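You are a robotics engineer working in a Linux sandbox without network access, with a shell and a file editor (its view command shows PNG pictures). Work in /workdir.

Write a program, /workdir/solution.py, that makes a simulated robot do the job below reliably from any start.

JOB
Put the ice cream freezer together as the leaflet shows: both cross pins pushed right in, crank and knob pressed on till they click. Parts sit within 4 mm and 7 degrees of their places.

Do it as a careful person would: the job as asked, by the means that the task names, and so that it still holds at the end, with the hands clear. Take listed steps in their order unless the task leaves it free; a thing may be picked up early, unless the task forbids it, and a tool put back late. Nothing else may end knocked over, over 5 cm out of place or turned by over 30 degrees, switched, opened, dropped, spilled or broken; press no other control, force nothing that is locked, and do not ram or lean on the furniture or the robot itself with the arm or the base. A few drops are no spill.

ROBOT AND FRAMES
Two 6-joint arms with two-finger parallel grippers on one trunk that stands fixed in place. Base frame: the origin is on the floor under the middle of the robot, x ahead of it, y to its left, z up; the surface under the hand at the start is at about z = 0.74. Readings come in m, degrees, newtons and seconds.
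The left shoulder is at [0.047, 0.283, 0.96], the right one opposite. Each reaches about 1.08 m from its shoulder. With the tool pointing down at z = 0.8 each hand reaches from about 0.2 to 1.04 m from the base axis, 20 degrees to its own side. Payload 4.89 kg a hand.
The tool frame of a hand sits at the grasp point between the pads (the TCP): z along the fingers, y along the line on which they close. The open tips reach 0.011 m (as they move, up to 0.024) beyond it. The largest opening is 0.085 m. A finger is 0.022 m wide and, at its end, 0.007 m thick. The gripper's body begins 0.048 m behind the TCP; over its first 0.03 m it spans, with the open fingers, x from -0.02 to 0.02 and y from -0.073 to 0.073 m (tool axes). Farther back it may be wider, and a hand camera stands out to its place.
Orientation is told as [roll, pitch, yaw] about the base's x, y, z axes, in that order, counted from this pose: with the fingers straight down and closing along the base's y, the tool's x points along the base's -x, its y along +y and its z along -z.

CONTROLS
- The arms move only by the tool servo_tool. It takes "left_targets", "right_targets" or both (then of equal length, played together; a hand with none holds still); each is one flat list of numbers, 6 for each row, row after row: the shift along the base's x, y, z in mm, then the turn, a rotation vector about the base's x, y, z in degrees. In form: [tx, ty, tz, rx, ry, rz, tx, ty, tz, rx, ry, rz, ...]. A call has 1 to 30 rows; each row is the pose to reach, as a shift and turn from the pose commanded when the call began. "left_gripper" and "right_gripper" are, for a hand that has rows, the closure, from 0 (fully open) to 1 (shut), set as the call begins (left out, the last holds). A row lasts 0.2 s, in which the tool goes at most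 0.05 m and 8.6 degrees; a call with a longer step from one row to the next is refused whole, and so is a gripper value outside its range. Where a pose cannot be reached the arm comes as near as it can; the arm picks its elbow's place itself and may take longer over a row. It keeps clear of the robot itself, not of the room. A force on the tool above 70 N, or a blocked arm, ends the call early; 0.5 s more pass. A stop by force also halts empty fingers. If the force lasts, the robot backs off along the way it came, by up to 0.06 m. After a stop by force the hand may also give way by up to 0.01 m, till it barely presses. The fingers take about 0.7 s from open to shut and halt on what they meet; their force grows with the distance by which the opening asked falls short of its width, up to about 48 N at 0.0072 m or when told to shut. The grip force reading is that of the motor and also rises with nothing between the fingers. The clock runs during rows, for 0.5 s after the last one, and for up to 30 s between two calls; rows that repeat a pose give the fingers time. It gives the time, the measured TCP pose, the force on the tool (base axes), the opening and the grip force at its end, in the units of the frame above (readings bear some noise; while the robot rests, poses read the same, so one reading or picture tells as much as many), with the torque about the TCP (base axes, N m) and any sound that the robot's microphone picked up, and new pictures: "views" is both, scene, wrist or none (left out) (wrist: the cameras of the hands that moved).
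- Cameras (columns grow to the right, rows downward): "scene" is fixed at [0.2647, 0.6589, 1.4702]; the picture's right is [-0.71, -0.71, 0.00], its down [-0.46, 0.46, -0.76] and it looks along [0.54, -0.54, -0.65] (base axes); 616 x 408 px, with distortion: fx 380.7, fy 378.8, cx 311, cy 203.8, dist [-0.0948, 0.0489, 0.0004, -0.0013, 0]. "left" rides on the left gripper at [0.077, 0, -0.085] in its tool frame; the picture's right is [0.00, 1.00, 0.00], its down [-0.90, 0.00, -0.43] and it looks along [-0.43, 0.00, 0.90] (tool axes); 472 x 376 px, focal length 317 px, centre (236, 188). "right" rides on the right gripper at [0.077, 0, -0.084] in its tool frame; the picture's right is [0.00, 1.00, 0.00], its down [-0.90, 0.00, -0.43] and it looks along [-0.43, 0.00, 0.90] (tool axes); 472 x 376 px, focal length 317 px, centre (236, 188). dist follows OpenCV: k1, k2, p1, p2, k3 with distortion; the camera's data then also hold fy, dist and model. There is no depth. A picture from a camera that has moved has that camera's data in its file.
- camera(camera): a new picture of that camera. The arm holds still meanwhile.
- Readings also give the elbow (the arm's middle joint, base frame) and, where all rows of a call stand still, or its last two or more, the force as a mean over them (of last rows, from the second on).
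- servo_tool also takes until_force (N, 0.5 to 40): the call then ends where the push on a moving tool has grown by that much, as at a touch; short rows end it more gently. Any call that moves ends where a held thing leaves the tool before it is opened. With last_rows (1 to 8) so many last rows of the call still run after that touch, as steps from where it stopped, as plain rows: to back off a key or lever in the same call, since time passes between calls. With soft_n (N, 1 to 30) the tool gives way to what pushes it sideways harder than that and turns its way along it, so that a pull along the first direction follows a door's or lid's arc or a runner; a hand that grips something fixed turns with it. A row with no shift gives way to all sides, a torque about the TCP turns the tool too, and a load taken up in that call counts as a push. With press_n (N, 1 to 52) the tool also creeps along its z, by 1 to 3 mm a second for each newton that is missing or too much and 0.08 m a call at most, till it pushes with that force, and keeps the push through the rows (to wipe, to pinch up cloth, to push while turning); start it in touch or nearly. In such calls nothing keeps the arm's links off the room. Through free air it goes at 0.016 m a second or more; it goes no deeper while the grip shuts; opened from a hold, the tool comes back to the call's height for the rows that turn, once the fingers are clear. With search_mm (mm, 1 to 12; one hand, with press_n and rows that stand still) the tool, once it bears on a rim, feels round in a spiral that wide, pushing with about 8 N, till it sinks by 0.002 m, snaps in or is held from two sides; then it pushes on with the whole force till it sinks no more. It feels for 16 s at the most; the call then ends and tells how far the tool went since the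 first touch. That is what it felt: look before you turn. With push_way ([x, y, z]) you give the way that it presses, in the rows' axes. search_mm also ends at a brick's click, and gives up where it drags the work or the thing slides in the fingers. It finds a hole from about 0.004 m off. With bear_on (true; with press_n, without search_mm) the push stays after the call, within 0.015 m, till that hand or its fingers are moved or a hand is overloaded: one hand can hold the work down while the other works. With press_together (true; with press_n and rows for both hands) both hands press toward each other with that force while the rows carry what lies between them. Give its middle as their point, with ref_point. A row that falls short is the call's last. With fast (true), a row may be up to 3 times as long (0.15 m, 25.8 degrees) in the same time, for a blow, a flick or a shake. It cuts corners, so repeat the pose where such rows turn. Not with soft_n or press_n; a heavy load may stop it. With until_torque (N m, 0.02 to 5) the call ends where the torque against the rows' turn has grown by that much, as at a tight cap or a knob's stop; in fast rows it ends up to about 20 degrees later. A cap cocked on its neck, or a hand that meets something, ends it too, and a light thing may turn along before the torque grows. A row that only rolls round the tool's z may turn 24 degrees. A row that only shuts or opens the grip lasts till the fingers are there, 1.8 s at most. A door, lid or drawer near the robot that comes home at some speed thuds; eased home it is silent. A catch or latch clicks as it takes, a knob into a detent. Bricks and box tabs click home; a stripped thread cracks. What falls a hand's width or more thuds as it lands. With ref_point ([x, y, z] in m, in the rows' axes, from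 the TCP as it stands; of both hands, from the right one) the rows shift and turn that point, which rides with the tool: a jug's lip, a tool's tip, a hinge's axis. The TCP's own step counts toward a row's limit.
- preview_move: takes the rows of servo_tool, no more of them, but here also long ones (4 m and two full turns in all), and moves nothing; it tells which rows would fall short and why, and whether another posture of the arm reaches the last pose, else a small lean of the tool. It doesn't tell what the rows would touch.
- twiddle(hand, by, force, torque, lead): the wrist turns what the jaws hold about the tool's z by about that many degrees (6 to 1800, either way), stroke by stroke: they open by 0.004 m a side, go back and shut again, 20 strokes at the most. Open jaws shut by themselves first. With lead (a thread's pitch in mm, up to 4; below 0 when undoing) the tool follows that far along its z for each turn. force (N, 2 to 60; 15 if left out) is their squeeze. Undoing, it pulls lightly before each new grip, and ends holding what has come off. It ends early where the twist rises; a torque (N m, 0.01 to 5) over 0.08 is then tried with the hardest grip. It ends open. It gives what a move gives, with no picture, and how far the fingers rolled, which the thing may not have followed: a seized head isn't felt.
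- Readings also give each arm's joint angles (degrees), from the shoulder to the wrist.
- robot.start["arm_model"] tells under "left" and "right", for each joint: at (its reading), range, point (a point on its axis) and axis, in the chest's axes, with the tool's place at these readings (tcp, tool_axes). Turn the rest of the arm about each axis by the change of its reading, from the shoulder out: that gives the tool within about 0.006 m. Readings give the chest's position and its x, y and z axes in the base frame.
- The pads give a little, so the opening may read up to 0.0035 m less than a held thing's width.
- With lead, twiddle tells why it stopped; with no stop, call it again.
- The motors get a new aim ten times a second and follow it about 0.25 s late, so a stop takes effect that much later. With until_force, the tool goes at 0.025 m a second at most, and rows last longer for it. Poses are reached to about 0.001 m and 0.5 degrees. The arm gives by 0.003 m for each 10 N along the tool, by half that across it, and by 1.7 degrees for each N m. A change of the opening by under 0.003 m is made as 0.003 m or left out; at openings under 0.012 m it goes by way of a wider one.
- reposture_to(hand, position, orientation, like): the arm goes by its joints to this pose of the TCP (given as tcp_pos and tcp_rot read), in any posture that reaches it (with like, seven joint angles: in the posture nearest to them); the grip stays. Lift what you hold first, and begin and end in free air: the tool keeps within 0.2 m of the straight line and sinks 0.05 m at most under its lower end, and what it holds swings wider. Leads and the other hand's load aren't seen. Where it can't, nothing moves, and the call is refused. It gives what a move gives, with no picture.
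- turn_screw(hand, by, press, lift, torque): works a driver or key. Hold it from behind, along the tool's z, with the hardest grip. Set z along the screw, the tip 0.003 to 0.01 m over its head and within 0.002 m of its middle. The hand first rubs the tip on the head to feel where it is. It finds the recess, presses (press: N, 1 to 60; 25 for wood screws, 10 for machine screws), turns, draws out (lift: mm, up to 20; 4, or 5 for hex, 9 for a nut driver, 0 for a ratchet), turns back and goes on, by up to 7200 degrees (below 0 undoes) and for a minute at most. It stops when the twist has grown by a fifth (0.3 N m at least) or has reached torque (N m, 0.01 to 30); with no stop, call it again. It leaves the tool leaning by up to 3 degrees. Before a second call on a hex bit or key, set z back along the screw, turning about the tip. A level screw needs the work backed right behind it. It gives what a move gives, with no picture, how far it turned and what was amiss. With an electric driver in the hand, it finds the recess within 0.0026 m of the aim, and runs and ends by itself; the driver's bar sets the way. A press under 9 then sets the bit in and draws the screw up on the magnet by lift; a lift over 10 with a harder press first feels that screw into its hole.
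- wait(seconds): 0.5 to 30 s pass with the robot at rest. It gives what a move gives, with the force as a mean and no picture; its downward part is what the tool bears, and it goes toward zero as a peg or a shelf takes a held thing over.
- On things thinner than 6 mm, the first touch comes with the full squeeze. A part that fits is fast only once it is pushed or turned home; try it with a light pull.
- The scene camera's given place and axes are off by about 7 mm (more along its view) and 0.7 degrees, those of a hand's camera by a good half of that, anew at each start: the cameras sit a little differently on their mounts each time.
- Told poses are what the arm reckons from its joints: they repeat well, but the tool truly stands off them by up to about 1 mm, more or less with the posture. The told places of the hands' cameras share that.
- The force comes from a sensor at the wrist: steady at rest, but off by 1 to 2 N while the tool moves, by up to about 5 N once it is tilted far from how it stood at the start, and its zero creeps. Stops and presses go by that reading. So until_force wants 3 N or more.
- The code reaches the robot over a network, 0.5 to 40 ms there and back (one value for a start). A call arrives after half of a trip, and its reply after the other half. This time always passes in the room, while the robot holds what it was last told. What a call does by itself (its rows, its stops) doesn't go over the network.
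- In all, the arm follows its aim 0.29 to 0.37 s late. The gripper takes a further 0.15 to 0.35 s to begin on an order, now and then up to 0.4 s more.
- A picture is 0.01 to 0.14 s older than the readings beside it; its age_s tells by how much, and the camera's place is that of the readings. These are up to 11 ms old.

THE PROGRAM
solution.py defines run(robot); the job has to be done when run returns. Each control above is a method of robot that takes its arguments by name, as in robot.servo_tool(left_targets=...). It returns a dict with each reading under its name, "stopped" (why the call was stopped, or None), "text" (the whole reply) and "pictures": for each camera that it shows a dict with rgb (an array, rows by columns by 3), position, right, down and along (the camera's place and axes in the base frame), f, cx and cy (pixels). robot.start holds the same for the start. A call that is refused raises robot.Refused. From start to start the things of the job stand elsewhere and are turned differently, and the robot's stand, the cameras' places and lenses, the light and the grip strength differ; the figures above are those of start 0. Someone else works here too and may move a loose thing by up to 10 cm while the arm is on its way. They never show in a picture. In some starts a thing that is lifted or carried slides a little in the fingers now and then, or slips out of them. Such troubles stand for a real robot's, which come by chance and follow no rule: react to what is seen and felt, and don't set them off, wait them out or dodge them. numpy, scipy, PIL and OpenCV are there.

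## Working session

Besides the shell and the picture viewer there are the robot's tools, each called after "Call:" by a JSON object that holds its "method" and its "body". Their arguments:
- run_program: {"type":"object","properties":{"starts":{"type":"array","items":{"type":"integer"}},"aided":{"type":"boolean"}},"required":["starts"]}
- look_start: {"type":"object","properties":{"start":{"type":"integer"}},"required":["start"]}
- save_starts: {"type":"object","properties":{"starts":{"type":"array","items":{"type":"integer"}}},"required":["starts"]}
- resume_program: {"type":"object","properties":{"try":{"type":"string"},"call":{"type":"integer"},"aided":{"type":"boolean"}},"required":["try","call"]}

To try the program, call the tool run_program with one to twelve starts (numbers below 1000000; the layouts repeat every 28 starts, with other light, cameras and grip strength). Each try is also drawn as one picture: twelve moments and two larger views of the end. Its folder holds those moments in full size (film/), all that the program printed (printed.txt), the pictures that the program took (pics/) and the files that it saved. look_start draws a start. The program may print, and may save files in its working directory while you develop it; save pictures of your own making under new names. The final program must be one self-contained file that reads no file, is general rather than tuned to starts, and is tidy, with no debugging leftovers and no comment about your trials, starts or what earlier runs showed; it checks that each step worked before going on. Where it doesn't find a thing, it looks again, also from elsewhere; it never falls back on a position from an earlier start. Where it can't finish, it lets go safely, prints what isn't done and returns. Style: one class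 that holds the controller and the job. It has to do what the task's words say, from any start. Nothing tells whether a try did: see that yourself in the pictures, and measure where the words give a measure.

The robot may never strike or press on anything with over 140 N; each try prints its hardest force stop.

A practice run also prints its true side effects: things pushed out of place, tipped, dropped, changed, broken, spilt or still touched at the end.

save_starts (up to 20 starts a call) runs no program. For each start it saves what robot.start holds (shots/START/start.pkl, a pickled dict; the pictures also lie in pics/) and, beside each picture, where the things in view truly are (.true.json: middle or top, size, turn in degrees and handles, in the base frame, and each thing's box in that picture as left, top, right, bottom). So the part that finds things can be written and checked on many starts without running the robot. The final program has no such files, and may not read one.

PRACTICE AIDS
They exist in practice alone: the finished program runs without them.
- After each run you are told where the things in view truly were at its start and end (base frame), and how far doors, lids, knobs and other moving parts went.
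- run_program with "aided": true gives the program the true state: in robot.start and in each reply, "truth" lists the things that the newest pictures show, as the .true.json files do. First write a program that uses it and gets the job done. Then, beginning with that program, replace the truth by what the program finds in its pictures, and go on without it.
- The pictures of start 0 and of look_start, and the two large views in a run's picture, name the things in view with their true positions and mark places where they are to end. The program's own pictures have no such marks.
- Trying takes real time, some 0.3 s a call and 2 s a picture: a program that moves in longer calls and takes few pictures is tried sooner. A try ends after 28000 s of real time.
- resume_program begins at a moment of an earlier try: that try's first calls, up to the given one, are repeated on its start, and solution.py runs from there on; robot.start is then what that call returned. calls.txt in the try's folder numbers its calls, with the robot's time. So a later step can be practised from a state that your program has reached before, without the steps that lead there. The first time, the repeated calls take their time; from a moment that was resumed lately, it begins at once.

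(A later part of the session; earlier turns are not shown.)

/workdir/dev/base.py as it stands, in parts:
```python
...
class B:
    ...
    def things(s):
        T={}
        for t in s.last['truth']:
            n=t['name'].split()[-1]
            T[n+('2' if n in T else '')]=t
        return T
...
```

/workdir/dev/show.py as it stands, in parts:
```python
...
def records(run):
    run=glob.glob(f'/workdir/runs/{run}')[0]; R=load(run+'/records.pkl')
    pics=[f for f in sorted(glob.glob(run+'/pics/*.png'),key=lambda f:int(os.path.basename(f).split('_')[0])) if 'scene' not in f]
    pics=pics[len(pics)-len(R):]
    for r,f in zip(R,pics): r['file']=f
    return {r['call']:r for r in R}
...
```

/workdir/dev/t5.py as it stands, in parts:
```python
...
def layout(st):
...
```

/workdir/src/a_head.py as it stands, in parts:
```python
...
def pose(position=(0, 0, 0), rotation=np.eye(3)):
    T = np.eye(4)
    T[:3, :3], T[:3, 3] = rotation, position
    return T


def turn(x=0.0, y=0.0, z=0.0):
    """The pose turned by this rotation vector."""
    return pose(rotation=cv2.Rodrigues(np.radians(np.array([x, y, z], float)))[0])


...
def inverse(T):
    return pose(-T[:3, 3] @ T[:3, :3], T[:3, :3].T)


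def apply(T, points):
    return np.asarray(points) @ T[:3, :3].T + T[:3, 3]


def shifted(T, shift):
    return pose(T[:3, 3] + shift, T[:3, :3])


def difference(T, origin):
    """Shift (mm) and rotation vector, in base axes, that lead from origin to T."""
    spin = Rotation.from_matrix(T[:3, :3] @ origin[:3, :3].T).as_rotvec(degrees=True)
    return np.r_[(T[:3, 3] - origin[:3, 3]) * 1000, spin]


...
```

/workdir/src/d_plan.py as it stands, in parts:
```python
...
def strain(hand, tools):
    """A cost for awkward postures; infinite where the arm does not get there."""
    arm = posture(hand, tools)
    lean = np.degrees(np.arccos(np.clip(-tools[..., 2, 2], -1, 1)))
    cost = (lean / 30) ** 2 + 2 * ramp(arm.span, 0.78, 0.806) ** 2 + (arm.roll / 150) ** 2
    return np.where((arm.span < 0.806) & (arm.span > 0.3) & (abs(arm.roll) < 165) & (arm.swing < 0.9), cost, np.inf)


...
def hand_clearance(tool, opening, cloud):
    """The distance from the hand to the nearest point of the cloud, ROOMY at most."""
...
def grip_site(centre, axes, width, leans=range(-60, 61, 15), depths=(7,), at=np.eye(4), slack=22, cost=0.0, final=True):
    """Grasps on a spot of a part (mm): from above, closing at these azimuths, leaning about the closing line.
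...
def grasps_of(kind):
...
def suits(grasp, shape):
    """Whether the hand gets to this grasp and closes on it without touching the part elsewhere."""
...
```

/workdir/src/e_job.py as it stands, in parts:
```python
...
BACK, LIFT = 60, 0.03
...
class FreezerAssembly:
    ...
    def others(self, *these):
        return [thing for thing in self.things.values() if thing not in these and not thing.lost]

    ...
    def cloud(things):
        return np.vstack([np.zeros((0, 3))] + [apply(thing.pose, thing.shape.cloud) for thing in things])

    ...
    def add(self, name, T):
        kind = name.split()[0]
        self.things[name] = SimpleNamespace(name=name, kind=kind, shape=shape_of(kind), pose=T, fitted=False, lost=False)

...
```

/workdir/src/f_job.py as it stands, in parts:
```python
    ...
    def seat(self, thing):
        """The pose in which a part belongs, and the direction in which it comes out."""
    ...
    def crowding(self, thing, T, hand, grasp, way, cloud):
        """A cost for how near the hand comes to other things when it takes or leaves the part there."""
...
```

```bash
cd /workdir; cat runs/016_start0/log.txt | tr -s ' '
```

```text
small
1 [0.25 0. 0. 0. 0. 0. ] err [-0.25 0. 0. 0. 0. 0. ]
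1 [0.5 0. 0. 0. 0. 0. ] err [-0.5 0. -0.1 0. 0. 0. ]
1 [0.75 0. 0. 0. 0. 0. ] err [-0.75 0. -0.1 0. 0. 0. ]
1 [1. 0. 0. 0. 0. 0.] err [-1. 0. -0.1 0. 0. 0. ]
1 [1.25 0. 0. 0. 0. 0. ] err [-0.25 -0.2 -0.1 0. 0. 0. ]
1 [1.5 0. 0. 0. 0. 0. ] err [-0.5 -0.2 -0.1 0. 0. 0. ]
1 [1.75 0. 0. 0. 0. 0. ] err [-0.75 -0.2 -0.1 0. 0. 0. ]
1 [2. 0. 0. 0. 0. 0.] err [-1. -0.2 -0.1 0. 0. 0. ]
1 [2.25 0. 0. 0. 0. 0. ] err [-0.15 0.1 0.1 0. 0. 0. ]
1 [2.5 0. 0. 0. 0. 0. ] err [-0.6 0.2 0.3 0. -0.1 0. ]
1 [2.5 0.25 0.1 0. 0. 0.15] err [-0.6 -0.05 0.1 0. 0. -0.15]
1 [2.5 0.5 0.2 0. 0. 0.3] err [-0.6 -0.3 0. 0. 0. -0.3]
1 [2.5 0.75 0.3 0. 0. 0.45] err [-0.6 -0.55 -0.1 0. 0. 0.05]
1 [2.5 1. 0.4 0. 0. 0.6] err [-0.6 -0.8 -0.2 0. 0. -0.1]
1 [2.5 1.25 0.5 0. 0. 0.75] err [-0.1 -0.45 -0.2 0. 0. -0.25]
1 [2.5 1.5 0.6 0. 0. 0.9] err [-0.8 0. -0.3 0. 0. 0.1]
long
1 [ 2.19 -3.68 -7.34 -1.93 1.25 1.65] err [-0.39 -0.22 0.64 0.13 -0.15 -0.15]
1 [ 1.71 3.67 0.7 1.74 1.26 -1.99] err [-0.31 -0.57 -0.4 -0.04 -0.06 0.09]
1 [ 5.72 -7.46 3.67 -1.3 1.45 0.17] err [-0.72 -0.24 -0.07 -0.1 0.05 -0.17]
1 [-3.2 -1.24 -7.55 -1.5 0.68 0.59] err [-0.5 -0.86 -0.05 0. 0.02 -0.09]
1 [ 1.85 -1.86 7.96 1.92 0.74 0.6 ] err [-0.35 -0.54 0.54 -0.02 -0.34 -0. ]
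1 [ 3.02 -1.78 -5.84 0.89 0.1 -0.76] err [-0.12 -0.42 -0.16 0.11 -0. -0.04]
long hold
3 [-0.23 6.23 6.94 -0.57 0.29 -0.71] err [-0.37 -0.63 0.16 0.17 -0.29 -0.09]
3 [ 1.51 -2.59 -1.73 1.56 -1.09 0.49] err [-0.51 -0.61 -0.07 -0.06 -0.01 -0.19]
3 [-6.66 5.32 4.59 -1.04 1.51 -1.77] err [-0.54 -0.82 0.31 -0.16 -0.11 -0.13]
3 [-2.62 -5.6 -0.79 1.19 -1.08 -1.79] err [-0.68 -0.7 -0.31 0.21 0.08 -0.11]
3 [-1.53 -4.82 -6.55 0.32 -0.81 0.69] err [-1.27 -0.38 -0.35 0.28 -0.29 0.01]
3 [-4.81 7.07 -2.16 -1.58 0.52 1.71] err [-0.39 -0.57 0.06 0.08 -0.02 -0.01]
vertical with small side
1 [-0.07 0.55 0. -0. -0.04 0.07] err [-1.03 -0.25 0.3 -0.1 -0.26 0.13]
1 [ 0.59 0.54 5. -0.02 0.15 -0. ] err [-0.69 0.06 0. 0.32 -0.05 0.2 ]
1 [ 0.04 0.34 0. -0.05 0.14 0.13] err [-0.84 -0.24 -0.2 0.35 -0.04 0.07]
1 [ 0.52 -0.46 5. 0.14 0.26 0.28] err [-0.72 -0.24 -0.1 0.06 -0.16 -0.08]
1 [-0.58 0.44 0. 0.29 0.27 -0.21] err [-0.02 -0.34 -0.1 -0.09 -0.17 -0.09]
1 [ 0.57 0.47 5. 0.19 -0.01 -0.16] err [-0.67 0.43 0. 0.01 0.11 -0.14]
1 [ 0.36 0.51 0. -0.14 0.02 -0.03] err [-1.16 -0.71 -0.3 0.44 0.08 -0.27]
1 [ 0.52 -0.55 5. 0.14 0.07 -0.28] err [-0.62 -0.15 0. 0.16 0.03 -0.02]
until
1 [ 0.26 -0.58 0. 0. 0. 0. ] err [-0.46 -0.12 -0.1 0.2 0.1 -0.3 ]
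1 [ 0.31 0.02 15. 0. 0. 0. ] err [-0.61 -0.52 -0.4 0.3 0. -0.3 ]
1 [ 0.51 -0.52 0. 0. 0. 0. ] err [-0.61 0.12 0.1 0.2 0.1 -0.3 ]
1 [ 0.41 -0.52 15. 0. 0. 0. ] err [-0.71 0.02 0.1 0.3 0. -0.3 ]
1 [-0.19 -0.08 0. 0. 0. 0. ] err [-0.31 -0.22 0.2 0.2 0.1 -0.3 ]
1 [ 0.56 0.07 15. 0. 0. 0. ] err [-1.06 -0.37 -0.1 0.3 0. -0.3 ]
1 [-0.29 -0.31 0. 0. 0. 0. ] err [-0.51 -0.59 0. 0.3 0.1 -0.3 ]
1 [ 0.47 -0.33 15. 0. 0. 0. ] err [-0.77 0.03 0. 0.2 0.1 -0.3 ]
back and in
2 [-0.45 -0.25 0.1 0.03 0.19 0.04] err [-0.45 -0.35 -0.1 0.17 0.01 0.06]
2 [-0.25 -0.1 0.38 0.08 0.28 -0.08] err [-0.75 -0.5 -0.28 0.22 -0.18 -0.12]
2 [ 0.06 0.11 0.42 -0.21 -0.06 0.25] err [-0.56 -0.31 -0.02 0.21 -0.04 0.15]
2 [-0.55 0.39 -0.1 0.2 -0.29 -0.08] err [-0.25 -0.49 -0.4 0.1 -0.01 -0.12]
2 [-0.51 0.18 -0.27 0.12 0.27 -0.22] err [-0.69 0.22 0.27 0.18 -0.07 0.12]
2 [ 0.44 -0.53 -0.14 -0.04 -0.01 0.29] err [-0.74 0.03 0.14 0.04 -0.09 0.21]
2 [ 0.33 -0.23 -0.28 0.22 0.23 0.01] err [-0.53 -0.27 0.18 0.18 -0.03 0.09]
2 [-0.19 0.59 -0.22 -0.19 0.23 0.19] err [-0.81 -0.29 -0.38 0.09 -0.03 0.11]
```

```bash
cd /workdir/dev; cat > e1.py <<'E'
from show import *
R=records('015_start2')
for h in SIDE:
    X=[inverse(r['tool'])@r['told'] for r in R.values() if r['hand']==h]
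    D=np.array([difference(x,X[0]) for x in X]); print(h,len(D),D.std(0),X[0][:3,3]*1000)
print(open(list(R.values())[10]['file'].replace('png','json')).read())
E
python e1.py; grep -n "until_force" ../runs/015_start2/log.txt | head -3 | cut -c1-200;  grep -v "servo\|camera" ../runs/015_start2/log.txt | sed -n '/install dasher/,$p' | grep -v "tub" | cut -c1-130 | head -70
```

```text
left 34 [0.322 0.201 0.193 0.033 0.03  0.028] [ 77.216  -0.111 -84.535]
right 16 [0.349 0.24  0.2   0.037 0.034 0.024] [ 76.693   0.248 -84.503]
{"position": [0.7995, -0.1626, 1.1152], "right": [-0.7622, 0.6421, 0.0823], "down": [0.6096, 0.6692, 0.4249], "along": [0.2177, 0.374, -0.9016], "f": 316.8, "cx": 236.0, "cy": 188.0, "age_s": 0.03}
41:   [31] t80 r servo3 {'until_force': 5} p[844.6 -96.8 869.5] r[4.5, -0.1, 49.9] F[0.1, 0.3, 0.3] w40.3  {"right joints allow a turn about the tool's z of": [210.0, -130.0]}
58:   [43] t97 r servo2 {'until_force': 8} p[741.8 -49.7 870.6] r[5.5, 0.1, -45.0] F[-0.1, 0.9, -7.3] w10.1 stopped in row 2 (right hand): the force on the tool changed by as much as was asked; the co
82:   [53] t112 r servo3 {'until_force': 5} p[692.7 138.2 843.9] r[0.1, -10.1, 4.7] F[-0.3, -0.2, 0.0] w85.1  {"right joints allow a turn about the tool's z of": [140.0, -200.0]}
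===== install dasher call 74 cpu 34.14
plan dasher 0 2.763 left <986.4 56.9 912.9 x[-0.82  0.28 -0.5 ] z[ 0.47 -0.16 -0.87]> <802.5 16.5 930.9 x[ 0.22  0.84 -0.5 ] z[-0.
track dasher 0.887 0.5557 [ 0.75 -1.61  0.04 -0.31 -0.21  0.8 ]
  TRUTH dasher err [-0.17 -1.6  -0.52] [0.994, 0.055, 0.831] yaw -3 tilt 0 [0.74, 0.922]
track dasher 0.8873 0.9598 [-0.6   0.59  1.39 -0.06 -0.11 -0.03]
  TRUTH dasher err [-0.78 -1.01  0.85] [0.994, 0.055, 0.831] yaw -3 tilt 0 [0.74, 0.922]
track dasher 0.8845 1.511 [-0.19  0.    0.52 -0.02 -0.09 -0.12]
  TRUTH dasher err [-1.03 -1.01  1.35] [0.994, 0.055, 0.831] yaw -3 tilt 0 [0.74, 0.922]
closed 0.0095 0.0098 [ 1.1   0.84 -0.71]
load dasher 0.8664 [10.54 -0.06 21.34  0.19 -0.04  0.17]
  TRUTH dasher err [-0.94 -0.9   0.39] [0.995, 0.054, 0.838] yaw -4 tilt 0 [0.747, 0.929]
load dasher 0.828 [-0.02  0.29 -0.53  0.   -0.24  0.12]
  TRUTH dasher err [-1.32 -0.71  1.22] [0.801, 0.008, 0.976] yaw -90 tilt 0 [0.885, 1.067]
track can 0.8477 0.08073 [ 0.12 -0.33  0.23  0.11  0.04  0.  ]
  TRUTH can err [-1.21 -0.77 -0.17] [0.8, 0.009, 0.812] yaw 23 tilt 0 [0.754, 0.87]
load dasher 0.8296 [-0.13 -0.17  0.16  0.06  0.04  0.13]
  TRUTH dasher err [-0.74 -0.33  0.76] [0.799, 0.008, 0.969] yaw -90 tilt 0 [0.877, 1.06]
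track can 0.945 0.08594 [ 0.25 -0.05  0.28  0.02  0.1  -0.07]
  TRUTH can err [-1.35 -0.81 -0.5 ] [0.8, 0.009, 0.812] yaw 23 tilt 0 [0.754, 0.87]
insert dasher 2.141 [0.2 0.9 0.3] stopped in row 8 (left hand): the force on the tool changed by as much as was asked; the command
load dasher 0.8216 [-0.43 -0.12  0.03 -0.14  0.16  0.12]
  TRUTH dasher err [-1.88 -0.92  1.65] [0.799, 0.009, 0.969] yaw -90 tilt 0 [0.878, 1.06]
track can 0.9084 0.07812 [ 0.15  0.05  0.03 -0.01  0.06  0.01]
  TRUTH can err [-1.41 -1.05 -0.23] [0.8, 0.009, 0.812] yaw 23 tilt 0 [0.754, 0.87]
insert dasher 2.019 [ 0.8  1.3 -0.2] stopped in row 8 (left hand): the force on the tool changed by as much as was asked; the comm
load dasher 0.8201 [ 0.59  0.22 -0.28  0.07  0.33 -0.26]
  TRUTH dasher err [-0.78 -0.33  1.72] [0.8, 0.01, 0.969] yaw -90 tilt 1 [0.878, 1.061]
track can 0.9135 0.08073 [ 0.    0.04  0.19 -0.02 -0.    0.02]
  TRUTH can err [-1.01 -0.74 -0.4 ] [0.8, 0.009, 0.812] yaw 23 tilt 0 [0.754, 0.87]
insert dasher 2.091 [0.6 1.5 0.2] stopped in row 8 (left hand): the force on the tool changed by as much as was asked; the command
load dasher 0.8208 [ 0.15 -0.04 -0.34  0.16  0.18 -0.12]
  TRUTH dasher err [-1.43 -0.87  1.67] [0.8, 0.01, 0.969] yaw -90 tilt 0 [0.878, 1.06]
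track can 0.9145 0.07812 [ 0.11  0.02  0.2  -0.01  0.03 -0.06]
  TRUTH can err [-1.09 -0.93 -0.21] [0.8, 0.009, 0.812] yaw 23 tilt 0 [0.754, 0.87]
insert dasher 2.047 [1.  1.5 0.1] stopped in row 8 (left hand): the force on the tool changed by as much as was asked; the command
load dasher 0.8226 [0.06 0.06 0.19 0.31 0.09 0.04]
  TRUTH dasher err [-1.8  -0.84  0.98] [0.799, 0.008, 0.969] yaw -90 tilt 0 [0.878, 1.06]
track can 0.9109 0.0651 [ 0.14 -0.21  0.25  0.07  0.04 -0.11]
  TRUTH can err [-1.15 -0.78 -0.39] [0.8, 0.009, 0.812] yaw 23 tilt 0 [0.754, 0.87]
insert dasher 113.6 [ 0.3  1.4 -0.9] stopped in row 2 (left hand): the force on the tool changed by as much as was asked; the comm
load dasher 0.8282 [-0.42 -0.31 -0.15  0.24  0.23 -0.08]
  TRUTH dasher err [-2.36 -1.26  1.82] [0.799, 0.01, 0.969] yaw -90 tilt 1 [0.878, 1.061]
track can 0.8827 0.07031 [ 0.2   0.15  0.01 -0.04  0.08 -0.07]
  TRUTH can err [-1.46 -1.07 -0.16] [0.8, 0.009, 0.812] yaw 23 tilt 0 [0.754, 0.87]
insert dasher 113.9 [1.4 1.3 0. ] stopped in row 2 (left hand): the force on the tool changed by as much as was asked; the command
!!!! RuntimeError('the dasher does not go in')
load dasher 0.8647 [ 0.32 -0.64  0.13  0.3  -0.57 -0.19]
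  TRUTH dasher err [-0.79 -0.96  0.74] [1.042, 0.186, 0.859] yaw 0 tilt 0 [0.768, 0.95]
set [ 2.49 -0.56  1.18 -0.06 -0.55  0.11] [ 1.4  1.2 -0.3]
track dasher 0.8686 0.8794 [ 1.24 -0.51  0.93 -0.17 -0.17  0.11]
  TRUTH dasher err [-0.76 -1.5   0.87] [1.042, 0.186, 0.831] yaw 0 tilt 0 [0.74, 0.922]
plan dasher 0 2.926 left <1033.2 187.0 914.3 x[-0.84  0.22 -0.5 ] z[ 0.49 -0.13 -0.86]> <801.4 16.4 930.9 x[ 0.23  0.83 -0.51] z[-
track dasher 0.8924 0.5351 [ 0.6  -0.14  0.14 -0.03 -0.2   0.05]
  TRUTH dasher err [-0.19 -1.64  0.95] [1.042, 0.186, 0.831] yaw 0 tilt 0 [0.74, 0.922]
track dasher 0.9116 0.9585 [-1.14  0.05  0.5  -0.05  0.09 -0.05]
  TRUTH dasher err [-1.31 -1.58  1.47] [1.042, 0.186, 0.831] yaw 0 tilt 0 [0.74, 0.922]
track dasher 0.9036 1.478 [ 0.   -0.    0.01 -0.    0.05  0.01]
  TRUTH dasher err [-1.31 -1.59  1.49] [1.042, 0.186, 0.831] yaw 0 tilt 0 [0.74, 0.922]
closed 0.0095 0.0098 [ 0.88  1.09 -0.45]
load dasher 0.8599 [-1.28 -0.28  1.81 -0.32  0.11  0.15]
  TRUTH dasher err [-0.45 -0.66  0.39] [1.043, 0.186, 0.861] yaw 0 tilt 0 [0.77, 0.952]
load dasher 0.8094 [-0.48  0.22  0.61 -0.03  0.23  0.22]
  TRUTH dasher err [-1.23 -1.08  0.56] [0.8, 0.008, 0.976] yaw -90 tilt 0 [0.885, 1.067]
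track can 0.9009 0.138 [ 0.06  0.13  0.52 -0.07  0.04 -0.01]
  TRUTH can err [-0.95 -0.61  0.05] [0.8, 0.009, 0.812] yaw 23 tilt 0 [0.754, 0.87]
load dasher 0.7995 [-0.51  0.14 -0.71 -0.06 -0.09 -0.03]
  TRUTH dasher err [-1.74 -1.75  0.25] [0.8, 0.009, 0.97] yaw -90 tilt 1 [0.878, 1.061]
track can 0.8538 0.1406 [ 0.05  0.21  0.43 -0.11  0.01  0.12]
  TRUTH can err [-1.21 -0.64  0.62] [0.8, 0.009, 0.812] yaw 23 tilt 0 [0.754, 0.87]
insert dasher 2.104 [ 0.1  1.9 -0.7] stopped in row 8 (left hand): the force on the tool changed by as much as was asked; the comm
```

```bash
cd /workdir; cat > solution.py <<'E'
import numpy as np
from scipy.spatial.transform import Rotation as R
np.set_printoptions(precision=2,suppress=True,linewidth=200)
def run(robot):
    def cam(p): return np.array(p['position'])*1000,R.from_matrix(np.stack([p['right'],p['down'],p['along']],1))
    r=robot.start; cmd=np.zeros(6); c0,R0=cam(r['pictures']['right']); p0=np.array(r['right_tcp_pos'])*1000; off=R0.inv().apply(p0-c0)
    f=open('log.txt','w')
    def mv(*rows,**k):
        nonlocal cmd
        rr=[np.r_[np.array(t[:3])-cmd[:3],(R.from_rotvec(t[3:],degrees=True)*R.from_rotvec(cmd[3:],degrees=True).inv()).as_rotvec(degrees=True)] for t in rows]
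        r=robot.servo_tool(right_targets=[float(x) for t in rr for x in t],**k); cmd=np.array(rows[-1],float)
        c,Rc=cam(robot.camera(camera='right')['pictures']['right'])
        p=np.r_[c+Rc.apply(off)-p0,(Rc*R0.inv()).as_rotvec(degrees=True)]
        print(len(rows),'err',p-cmd,'read',np.array(r['right_tcp_pos'])*1000-p0-p[:3],file=f)
    rng=np.random.default_rng(0)
    print('long',file=f)
    for k in range(6): mv(np.r_[rng.uniform(-8,8,3),rng.uniform(-2,2,3)])
    print('long hold',file=f)
    for k in range(6): t=np.r_[rng.uniform(-8,8,3),rng.uniform(-2,2,3)]; mv(t,t,t)
    print('vertical with small side',file=f)
    for k in range(8): t=np.r_[rng.uniform(-.6,.6,2),5*(k%2),rng.uniform(-.3,.3,3)]; mv(t)
    print('until',file=f)
    for k in range(8): t=np.r_[rng.uniform(-.6,.6,2),15*(k%2),0,0,0]; mv(t,until_force=5)
    print('back and in',file=f)
    for k in range(8): t=np.r_[rng.uniform(-.6,.6,3),rng.uniform(-.3,.3,3)]; mv(t+[0,0,4,0,0,2],t)
    f.close()
E
```

```text
(no output)
```

Call:
{"method": "run_program", "body": {"starts": [0], "aided": true}}

```text
start 0: the program ran to its end; ended at 40 s after 72 calls; force stops 0; side effects: none; picture: runs/017_start0/film.png
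truly, at the start (base frame, m): ice cream freezer tub middle [1.026, 0.148, 0.828], turned 56.0 degrees; cream can middle [0.715, 0.322, 0.798], turned -132.0 degrees; freezer dasher middle [0.758, 0.118, 0.831], turned -166.0 degrees; beech paddle middle [0.909, 0.378, 0.804], turned -80.0 degrees; beech paddle middle [0.965, 0.388, 0.804], turned -80.0 degrees; can lid middle [0.67, 0.475, 0.756], turned 10.0 degrees; crank frame middle [0.923, -0.14, 0.752], turned -99.0 degrees; cross pin middle [0.688, -0.102, 0.748], turned -168.0 degrees; cross pin middle [0.811, -0.056, 0.748], turned 111.0 degrees; freezer crank middle [0.845, -0.241, 0.752], turned 97.0 degrees; crank knob middle [0.779, -0.315, 0.753], turned 3.0 degrees
truly, at the end (base frame, m): ice cream freezer tub middle [1.026, 0.148, 0.828], turned 56.0 degrees; cream can middle [0.715, 0.322, 0.798], turned -132.0 degrees; freezer dasher middle [0.758, 0.118, 0.831], turned -166.0 degrees; beech paddle middle [0.909, 0.378, 0.804], turned -80.0 degrees; beech paddle middle [0.965, 0.388, 0.804], turned -80.0 degrees; can lid middle [0.67, 0.475, 0.756], turned 10.0 degrees; crank frame middle [0.923, -0.14, 0.752], turned -99.0 degrees; cross pin middle [0.688, -0.102, 0.748], turned -168.0 degrees; cross pin middle [0.811, -0.056, 0.748], turned 111.0 degrees; freezer crank middle [0.845, -0.241, 0.752], turned 97.0 degrees; crank knob middle [0.779, -0.315, 0.753], turned 3.0 degrees
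```

```bash
cd /workdir; cat runs/017_start0/log.txt | tr -s ' '
```

```text
long
1 err [ 0.49 0.42 0.1 0.15 -0.15 -0.08] read [-0.18 -0.13 0.04]
1 err [ 0.14 0.12 0.37 -0.2 0.04 0.02] read [-0.34 -0.19 0.14]
1 err [0.2 0.26 0.13 0.22 0.15 0.07] read [-0.32 -0.2 -0.11]
1 err [ 0.41 0.07 0.44 0. -0.2 0.12] read [-0.41 -0.13 0.01]
1 err [ 0.46 -0.02 0.05 -0.2 0.12 0.13] read [-0.51 -0.12 0.1 ]
1 err [0.6 0.17 0.18 0.13 0.09 0.01] read [-0.51 -0.3 -0.24]
long hold
3 err [ 0.29 -0.19 0.36 0.14 -0.14 -0.06] read [-0.26 -0.04 -0.21]
3 err [-0.47 -0.05 0.19 -0.1 0.1 -0.18] read [-0.24 0.04 -0.26]
3 err [ 0.22 0.4 0.03 0.01 -0.05 -0.09] read [-0.26 -0.32 -0.03]
3 err [ 0.3 0.24 0.26 0. 0.05 -0.05] read [-0.37 -0.15 0.03]
3 err [-0.03 0.51 0.09 0.17 -0.19 0.1 ] read [-0.34 -0.08 -0.05]
3 err [-0.39 0.02 -0.29 -0.01 -0.1 0.12] read [-0.3 0.01 0.04]
vertical with small side
1 err [ 0.46 -0.36 0.18 -0.03 -0.02 0.02] read [-0.39 -0.09 -0.18]
1 err [-0.43 0.33 -0.24 0. -0.2 0.08] read [-0.16 -0.17 -0.16]
1 err [ 0.11 0.6 0.34 0.03 -0.17 -0.07] read [-0.34 -0.34 -0.04]
1 err [ 0.52 0.48 -0.62 0.18 0.06 -0.17] read [-0.24 -0.01 -0.08]
1 err [ 0.05 -0.54 0.41 0.04 0.02 0.29] read [-0.17 0.11 -0.21]
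1 err [-0.55 0.26 0.16 0.14 0.34 0.26] read [-0.12 -0.03 -0.06]
1 err [-0.23 -0.02 0.13 0.11 -0.05 0.13] read [ 0.07 0.22 -0.03]
1 err [-0.38 -0.13 0.14 -0.16 -0.1 -0.13] read [-0.24 -0.12 0.16]
until
1 err [ 0.04 -0.14 -0. -0.02 0. 0.08] read [-0.1 0.02 0. ]
1 err [ 0.66 -0.04 0.17 -0.03 -0.05 0.09] read [-0.27 -0.18 0.13]
1 err [ 0. 0.29 0.21 -0.03 -0.01 0.09] read [-0.22 -0.17 -0.21]
1 err [ 0.05 0.3 0.06 -0.03 -0.04 0.1 ] read [-0.16 -0.18 -0.26]
1 err [ 0.4 0.25 -0.09 -0.03 -0.01 0.08] read [-0.42 -0.07 -0.01]
1 err [-0.39 -0.02 0.07 -0.04 -0.05 0.08] read [-0.27 -0.16 0.03]
1 err [ 0.42 0.18 0.32 -0.02 -0.02 0.08] read [-0.23 0.23 0.08]
1 err [-0.03 -0.06 -0.17 -0.01 -0.03 0.09] read [-0.14 -0.11 0.07]
back and in
2 err [ 0.09 0.47 -0.06 -0.06 -0.14 0.16] read [-0.24 -0.31 -0.25]
2 err [-0.13 0.51 -0.22 0.16 0.05 0.13] read [-0.12 -0.51 -0.17]
2 err [-0.28 -0.09 -0.04 0.05 -0. 0.02] read [-0.18 -0.43 -0.08]
2 err [ 0.31 -0.36 0.02 -0.12 -0.02 -0.06] read [-0.36 -0.22 -0.22]
2 err [ 0.57 0.14 0.15 -0.06 -0.18 0.17] read [-0.47 -0.42 -0.08]
2 err [0.15 0.38 0.04 0.12 0.08 0.19] read [-0.39 -0.15 0.1 ]
2 err [ 0.14 -0.02 0.06 -0.13 -0.14 0.16] read [-0.08 -0.15 -0.09]
2 err [-0.31 0.32 0.09 -0.1 0.17 0.14] read [-0.31 -0.51 -0.17]
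```

```bash
cd /workdir/dev; cat > e2.py <<'E'
from t5 import *
def lean(g): 
    R=g.pose[:3,:3]; return round(np.degrees(np.arccos(abs(R[2,2]))))
for st in range(28):
    j=layout(st); j.take_stock=lambda:None
    out=[]
    for n in ('paddle 1','paddle 2'):
        t=j.things[n]; cloud=j.cloud(j.others(t,j.things['tub'],j.things['can'],j.things['dasher'])); res={}
        for g in grasps_of('paddle'):
            T=t.pose@g.pose
            if T[2,2]>-0.3 or g.pivot[2]<0.05: continue
            for h in SIDE:
                c=max(strain(h,T),strain(h,shifted(T,UP*0.03)),strain(h,T@mm(z=-BACK)))
                if np.isfinite(c) and suits(g,t.shape) and np.isfinite(j.crowding(t,t.pose,h,g,None,cloud)): res.setdefault('W' if g.width>0.01 else 'N',set()).add(lean(g))
        out.append(f"{t.pose[:2,3].round(2)} "+' '.join(f'{k}{min(v)}-{max(v)}' for k,v in res.items()))
    print(st,f"yaw {np.degrees(np.arctan2(t.pose[1,0],t.pose[0,0]))%180:.0f}",*out)
E
OMP_NUM_THREADS=1 python e2.py; python show.py 015_start9 101 103 114 117 122 117r sc=1.1 cols=3
```

```text
0 yaw 100 [0.91 0.38] W0-60 N0-50 [0.96 0.39] W10-60 N20-50
1 yaw 121 [0.81 0.36] W0-60 N0-50 [0.86 0.39] W0-60 N0-50
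2 yaw 96 [0.83 0.33] W0-60 N0-50 [0.89 0.34] W0-60 N0-50
3 yaw 101 [0.86 0.32] W0-60 N0-50 [0.91 0.33] W0-60 N0-50
4 yaw 98 [0.92 0.36] W0-60 N0-50 [0.97 0.36] W10-60 N40-50
5 yaw 78 [0.9  0.33] W0-60 N0-50 [0.95 0.32] W10-60 N20-50
6 yaw 81 [0.84 0.34] W0-60 N0-50 [0.9  0.33] W0-60 N0-50
7 yaw 85 [0.88 0.24] W0-60 N0-50 [0.94 0.24] W10-60 N20-50
8 yaw 78 [0.96 0.4 ] W10-60 N10-50 [1.01 0.39] W20-60
9 yaw 62 [0.87 0.3 ] W0-60 N0-50 [0.92 0.27] W0-60 N0-50
10 yaw 85 [0.82 0.46] W0-60 N0-50 [0.88 0.46] W0-60 N0-50
11 yaw 103 [0.76 0.38] W0-60 N0-50 [0.82 0.39] W0-60 N0-50
12 yaw 105 [0.9  0.33] W0-60 N0-50 [0.96 0.34] W10-60 N10-50
13 yaw 123 [0.83 0.09] W0-60 N0-50 [0.88 0.12] W0-60 N0-50
14 yaw 81 [0.88 0.38] W0-60 N0-50 [0.94 0.37] W0-60 N0-50
15 yaw 68 [0.86 0.31] W0-60 N0-50 [0.91 0.29] W0-60 N0-50
16 yaw 113 [0.8  0.29] W0-60 N0-50 [0.85 0.32] W0-60 N0-50
17 yaw 90 [0.84 0.37] W0-60 N0-50 [0.89 0.37] W0-60 N0-50
18 yaw 93 [0.95 0.25] W10-60 N20-50 [1.   0.25] W20-60
19 yaw 83 [0.94 0.33] W0-60 N0-30 [1.   0.32] W10-60
20 yaw 117 [0.96 0.31] W10-60 N10-50 [1.   0.33] W20-60 N30-50
21 yaw 96 [0.81 0.4 ] W0-60 N0-50 [0.86 0.41] W0-60 N0-50
22 yaw 118 [0.83 0.31] W0-60 N0-50 [0.88 0.33] W0-60 N0-50
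23 yaw 93 [0.81 0.29] W0-60 N0-50 [0.87 0.29] W0-60 N0-50
24 yaw 115 [0.83 0.36] W0-60 N0-50 [0.88 0.38] W0-60 N0-50
25 yaw 91 [0.88 0.26] W0-60 N0-50 [0.94 0.26] W10-60 N10-50
26 yaw 99 [0.89 0.28] W0-60 N0-50 [0.94 0.29] W10-60 N10-50
27 yaw 92 [0.87 0.36] W0-60 N0-50 [0.92 0.36] W0-60 N0-50
```

View /workdir/dev/v.png

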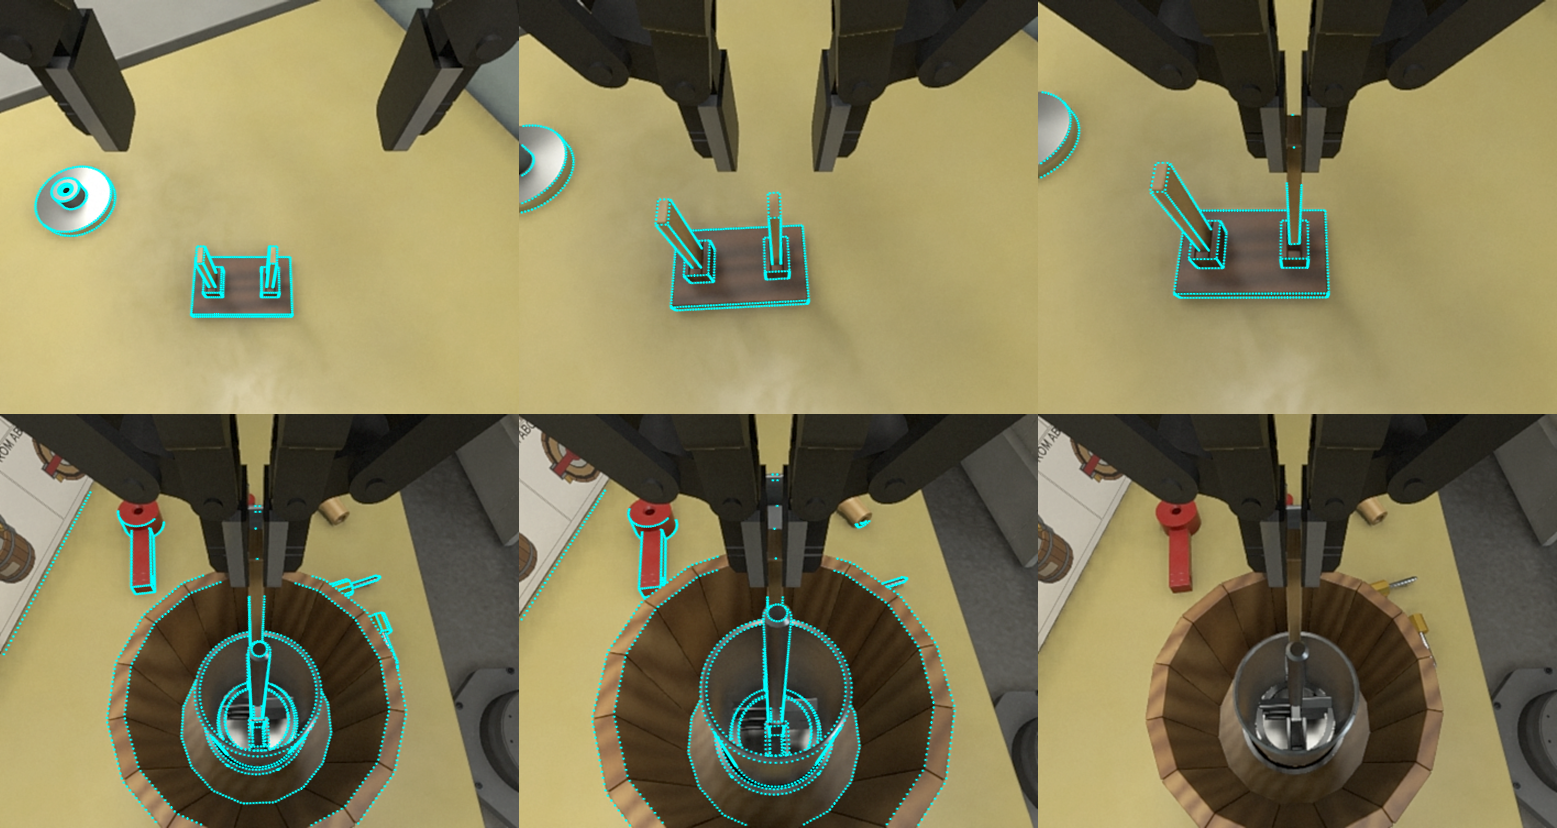

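```bash
cd /workdir/dev; cat > e2.py <<'E'
from t5 import *
j=layout(1); tub=j.things['tub']; tub.pose=pose((0.76,0,0.74))@turn(z=-90)
for n in ('can','dasher'): j.things[n].pose=j.seat(j.things[n])[0]
t=j.things['paddle 1']; seat,way=j.seat(t)
for dy in (0,):
  for depth in (10,6,2,-2):
    for lean in (10,20,25,30,35,40,50):
        out=[]
        g=[g for g in grip_site((0,0,-7),(0,180),14,(lean,-lean),(depth,),mm(z=100),slack=16) if (seat@g.pose)[0,2]>0 and (seat@g.pose)[2,0]<0][0]
        for short in (30,20,10):
            r=[]
            for n in ('dasher','can','tub'):
                cloud=j.cloud([j.things[n]]); tool=seat@g.pose
                a=min(hand_clearance(shifted(tool,UP*o/1000),0.014,cloud) for o in np.linspace(short,120,10))
                b=min(hand_clearance(shifted(tool,UP*short/1000)@mm(z=-k),0.019,cloud) for k in np.linspace(0,60,7))
                r.append(f'{a*1000:.0f}/{b*1000:.0f}')
            out.append(f'{short}: '+' '.join(r))
        print(depth,lean,suits(g,t.shape),' | '.join(out))
E
OMP_NUM_THREADS=1 python e2.py
```

```text
10 10 True 30: 0/0 4/4 14/12 | 20: 0/0 0/0 11/10 | 10: 0/0 0/0 6/5
10 20 True 30: 0/0 3/3 14/12 | 20: 0/0 0/0 11/9 | 10: 0/0 0/0 6/5
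10 25 True 30: 0/0 2/2 14/11 | 20: 0/0 0/0 11/9 | 10: 0/0 0/0 6/5
10 30 True 30: 0/0 2/2 14/11 | 20: 0/0 0/0 11/9 | 10: 0/0 0/0 6/5
10 35 True 30: 0/0 2/2 14/11 | 20: 0/0 0/0 11/9 | 10: 0/0 0/0 6/5
10 40 True 30: 0/0 2/2 14/11 | 20: 0/0 0/0 11/10 | 10: 0/0 0/0 7/6
10 50 True 30: 0/0 1/1 14/12 | 20: 0/0 0/0 13/11 | 10: 0/0 0/0 6/5
6 10 True 30: 0/0 8/8 16/14 | 20: 0/0 0/0 13/11 | 10: 0/0 0/0 8/7
6 20 True 30: 0/0 7/7 15/13 | 20: 0/0 0/0 13/11 | 10: 0/0 0/0 8/7
6 25 True 30: 0/0 6/6 15/13 | 20: 0/0 0/0 13/11 | 10: 0/0 0/0 8/7
6 30 True 30: 0/0 5/5 15/13 | 20: 0/0 0/0 13/11 | 10: 0/0 0/0 8/7
6 35 True 30: 0/0 5/5 15/13 | 20: 0/0 0/0 13/11 | 10: 0/0 0/0 9/7
6 40 True 30: 0/0 4/4 15/13 | 20: 0/0 0/0 13/11 | 10: 0/0 0/0 9/8
6 50 True 30: 0/0 4/4 15/13 | 20: 0/0 0/0 14/11 | 10: 0/0 0/0 8/7
2 10 True 30: 0/0 12/12 19/17 | 20: 0/0 2/2 14/12 | 10: 0/0 0/0 10/9
2 20 True 30: 0/0 10/10 18/16 | 20: 0/0 1/1 14/11 | 10: 0/0 0/0 10/9
2 25 True 30: 0/0 10/10 17/16 | 20: 0/0 0/0 14/11 | 10: 0/0 0/0 10/9
2 30 True 30: 0/0 9/9 17/15 | 20: 0/0 0/0 14/11 | 10: 0/0 0/0 10/9
2 35 True 30: 0/0 8/8 17/15 | 20: 0/0 0/0 14/11 | 10: 0/0 0/0 11/9
2 40 True 30: 0/0 7/8 17/15 | 20: 0/0 0/0 14/11 | 10: 0/0 0/0 11/10
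2 50 True 30: 0/0 6/6 18/16 | 20: 0/0 0/0 15/12 | 10: 0/0 0/0 9/9
-2 10 True 30: 0/0 16/16 22/20 | 20: 0/0 6/6 15/13 | 10: 0/0 0/0 12/11
-2 20 True 30: 0/0 14/14 21/19 | 20: 0/0 4/4 15/13 | 10: 0/0 0/0 12/11
-2 25 True 30: 0/0 13/13 20/19 | 20: 0/0 3/3 15/13 | 10: 0/0 0/0 12/10
-2 30 True 30: 0/0 12/12 20/18 | 20: 0/0 2/2 15/13 | 10: 0/0 0/0 12/11
-2 35 True 30: 0/0 11/11 20/18 | 20: 0/0 1/1 15/13 | 10: 0/0 0/0 13/11
-2 40 True 30: 0/0 10/11 20/18 | 20: 0/0 1/1 15/13 | 10: 0/0 0/0 13/11
-2 50 True 30: 1/0 9/9 20/19 | 20: 0/0 0/0 16/14 | 10: 0/0 0/0 11/10
```

```bash
cd /workdir; grep -n -i -A14 "def paddle" runs/010_start1/solution.py | cut -c1-220 | head -40; grep -v "^   " runs/010_start1/printed.txt | cut -c1-170 | head -24
```

```text
grip 97.8 None [0.808, 0.3588, 0.8527] [0.0, -30.1, 30.9] F [1.3, -1.7, -2.2] T [0.31, 0.04, 0.21] w 0.014 48.1 {}
up 100.1 None [0.8079, 0.3586, 0.8926] [0.0, -30.1, 30.9] F [1.5, -1.8, -2.5] T [0.32, 0.02, 0.21] w 0.014 47.7 {}
STOP/SHORT stopped in row 8 (left hand): the held thing left the tool; the commanded pose is now the measured one [0.7826 0.1986 1.0495] [0.7551 0.0202 0.9807] 
paddle down 110.0 None [0.7548, 0.0199, 0.8951] [-0.2, -29.9, 0.2] F [1.1, -1.8, -1.8] T [0.22, -0.02, 0.18] w 0.0 38.7 {}
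open 112.5 None [0.7547, 0.0201, 0.8956] [0.2, -30.4, 0.0] F [1.9, -0.9, -0.4] T [0.26, -0.05, 0.21] w 0.0176 0.1 {}
grip 123.5 None [0.856, 0.3866, 0.8525] [0.2, -30.1, 31.1] F [1.9, -1.9, -1.4] T [0.32, 0.14, 0.25] w 0.014 48.2 {}
up 125.8 None [0.8561, 0.3865, 0.8919] [0.1, -30.1, 31.1] F [1.7, -2.4, -3.4] T [0.43, 0.0, 0.24] w 0.014 47.1 {}
paddle down 134.3 stopped in row 2 (left hand): the force on the tool changed by as much as was asked; the commanded pose now lies on the row's line, as far along as the 
open 136.6 None [0.7555, -0.0265, 0.9399] [0.4, -29.9, -0.2] F [0.6, -2.7, -1.1] T [0.23, -0.05, 0.2] w 0.0176 0.0 {}
grip 147.4 None [0.6776, 0.3366, 0.7805] [-0.1, -10.1, -9.9] F [0.0, -1.1, -1.0] T [0.15, -0.01, 0.05] w 0.0299 47.9 {}
up 149.8 None [0.677, 0.3365, 0.8198] [0.0, -10.1, -9.9] F [-0.3, -1.1, -2.2] T [0.14, -0.07, 0.04] w 0.0299 47.4 {}
lid down 160.8 stopped in row 10 (left hand): the force on the tool changed by as much as was asked; the commanded pose now lies on the row's line, as far along as the to
[-0.004   0.0007  0.0406]
grip 178.9 None [0.8841, -0.3171, 0.765] [0.1, 0.0, -102.2] F [0.0, 0.3, 0.3] T [0.07, 0.02, 0.04] w 0.0464 47.5 {}
up 181.3 None [0.8839, -0.3173, 0.8053] [0.2, 0.0, -102.2] F [0.0, 0.1, -2.3] T [-0.03, 0.03, -0.01] w 0.0464 47.8 {}
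frame down 190.8 stopped in row 6 (right hand): the force on the tool changed by as much as was asked; the commanded pose now lies on the row's line, as far along as the 
[0.     0.     0.0253]
```

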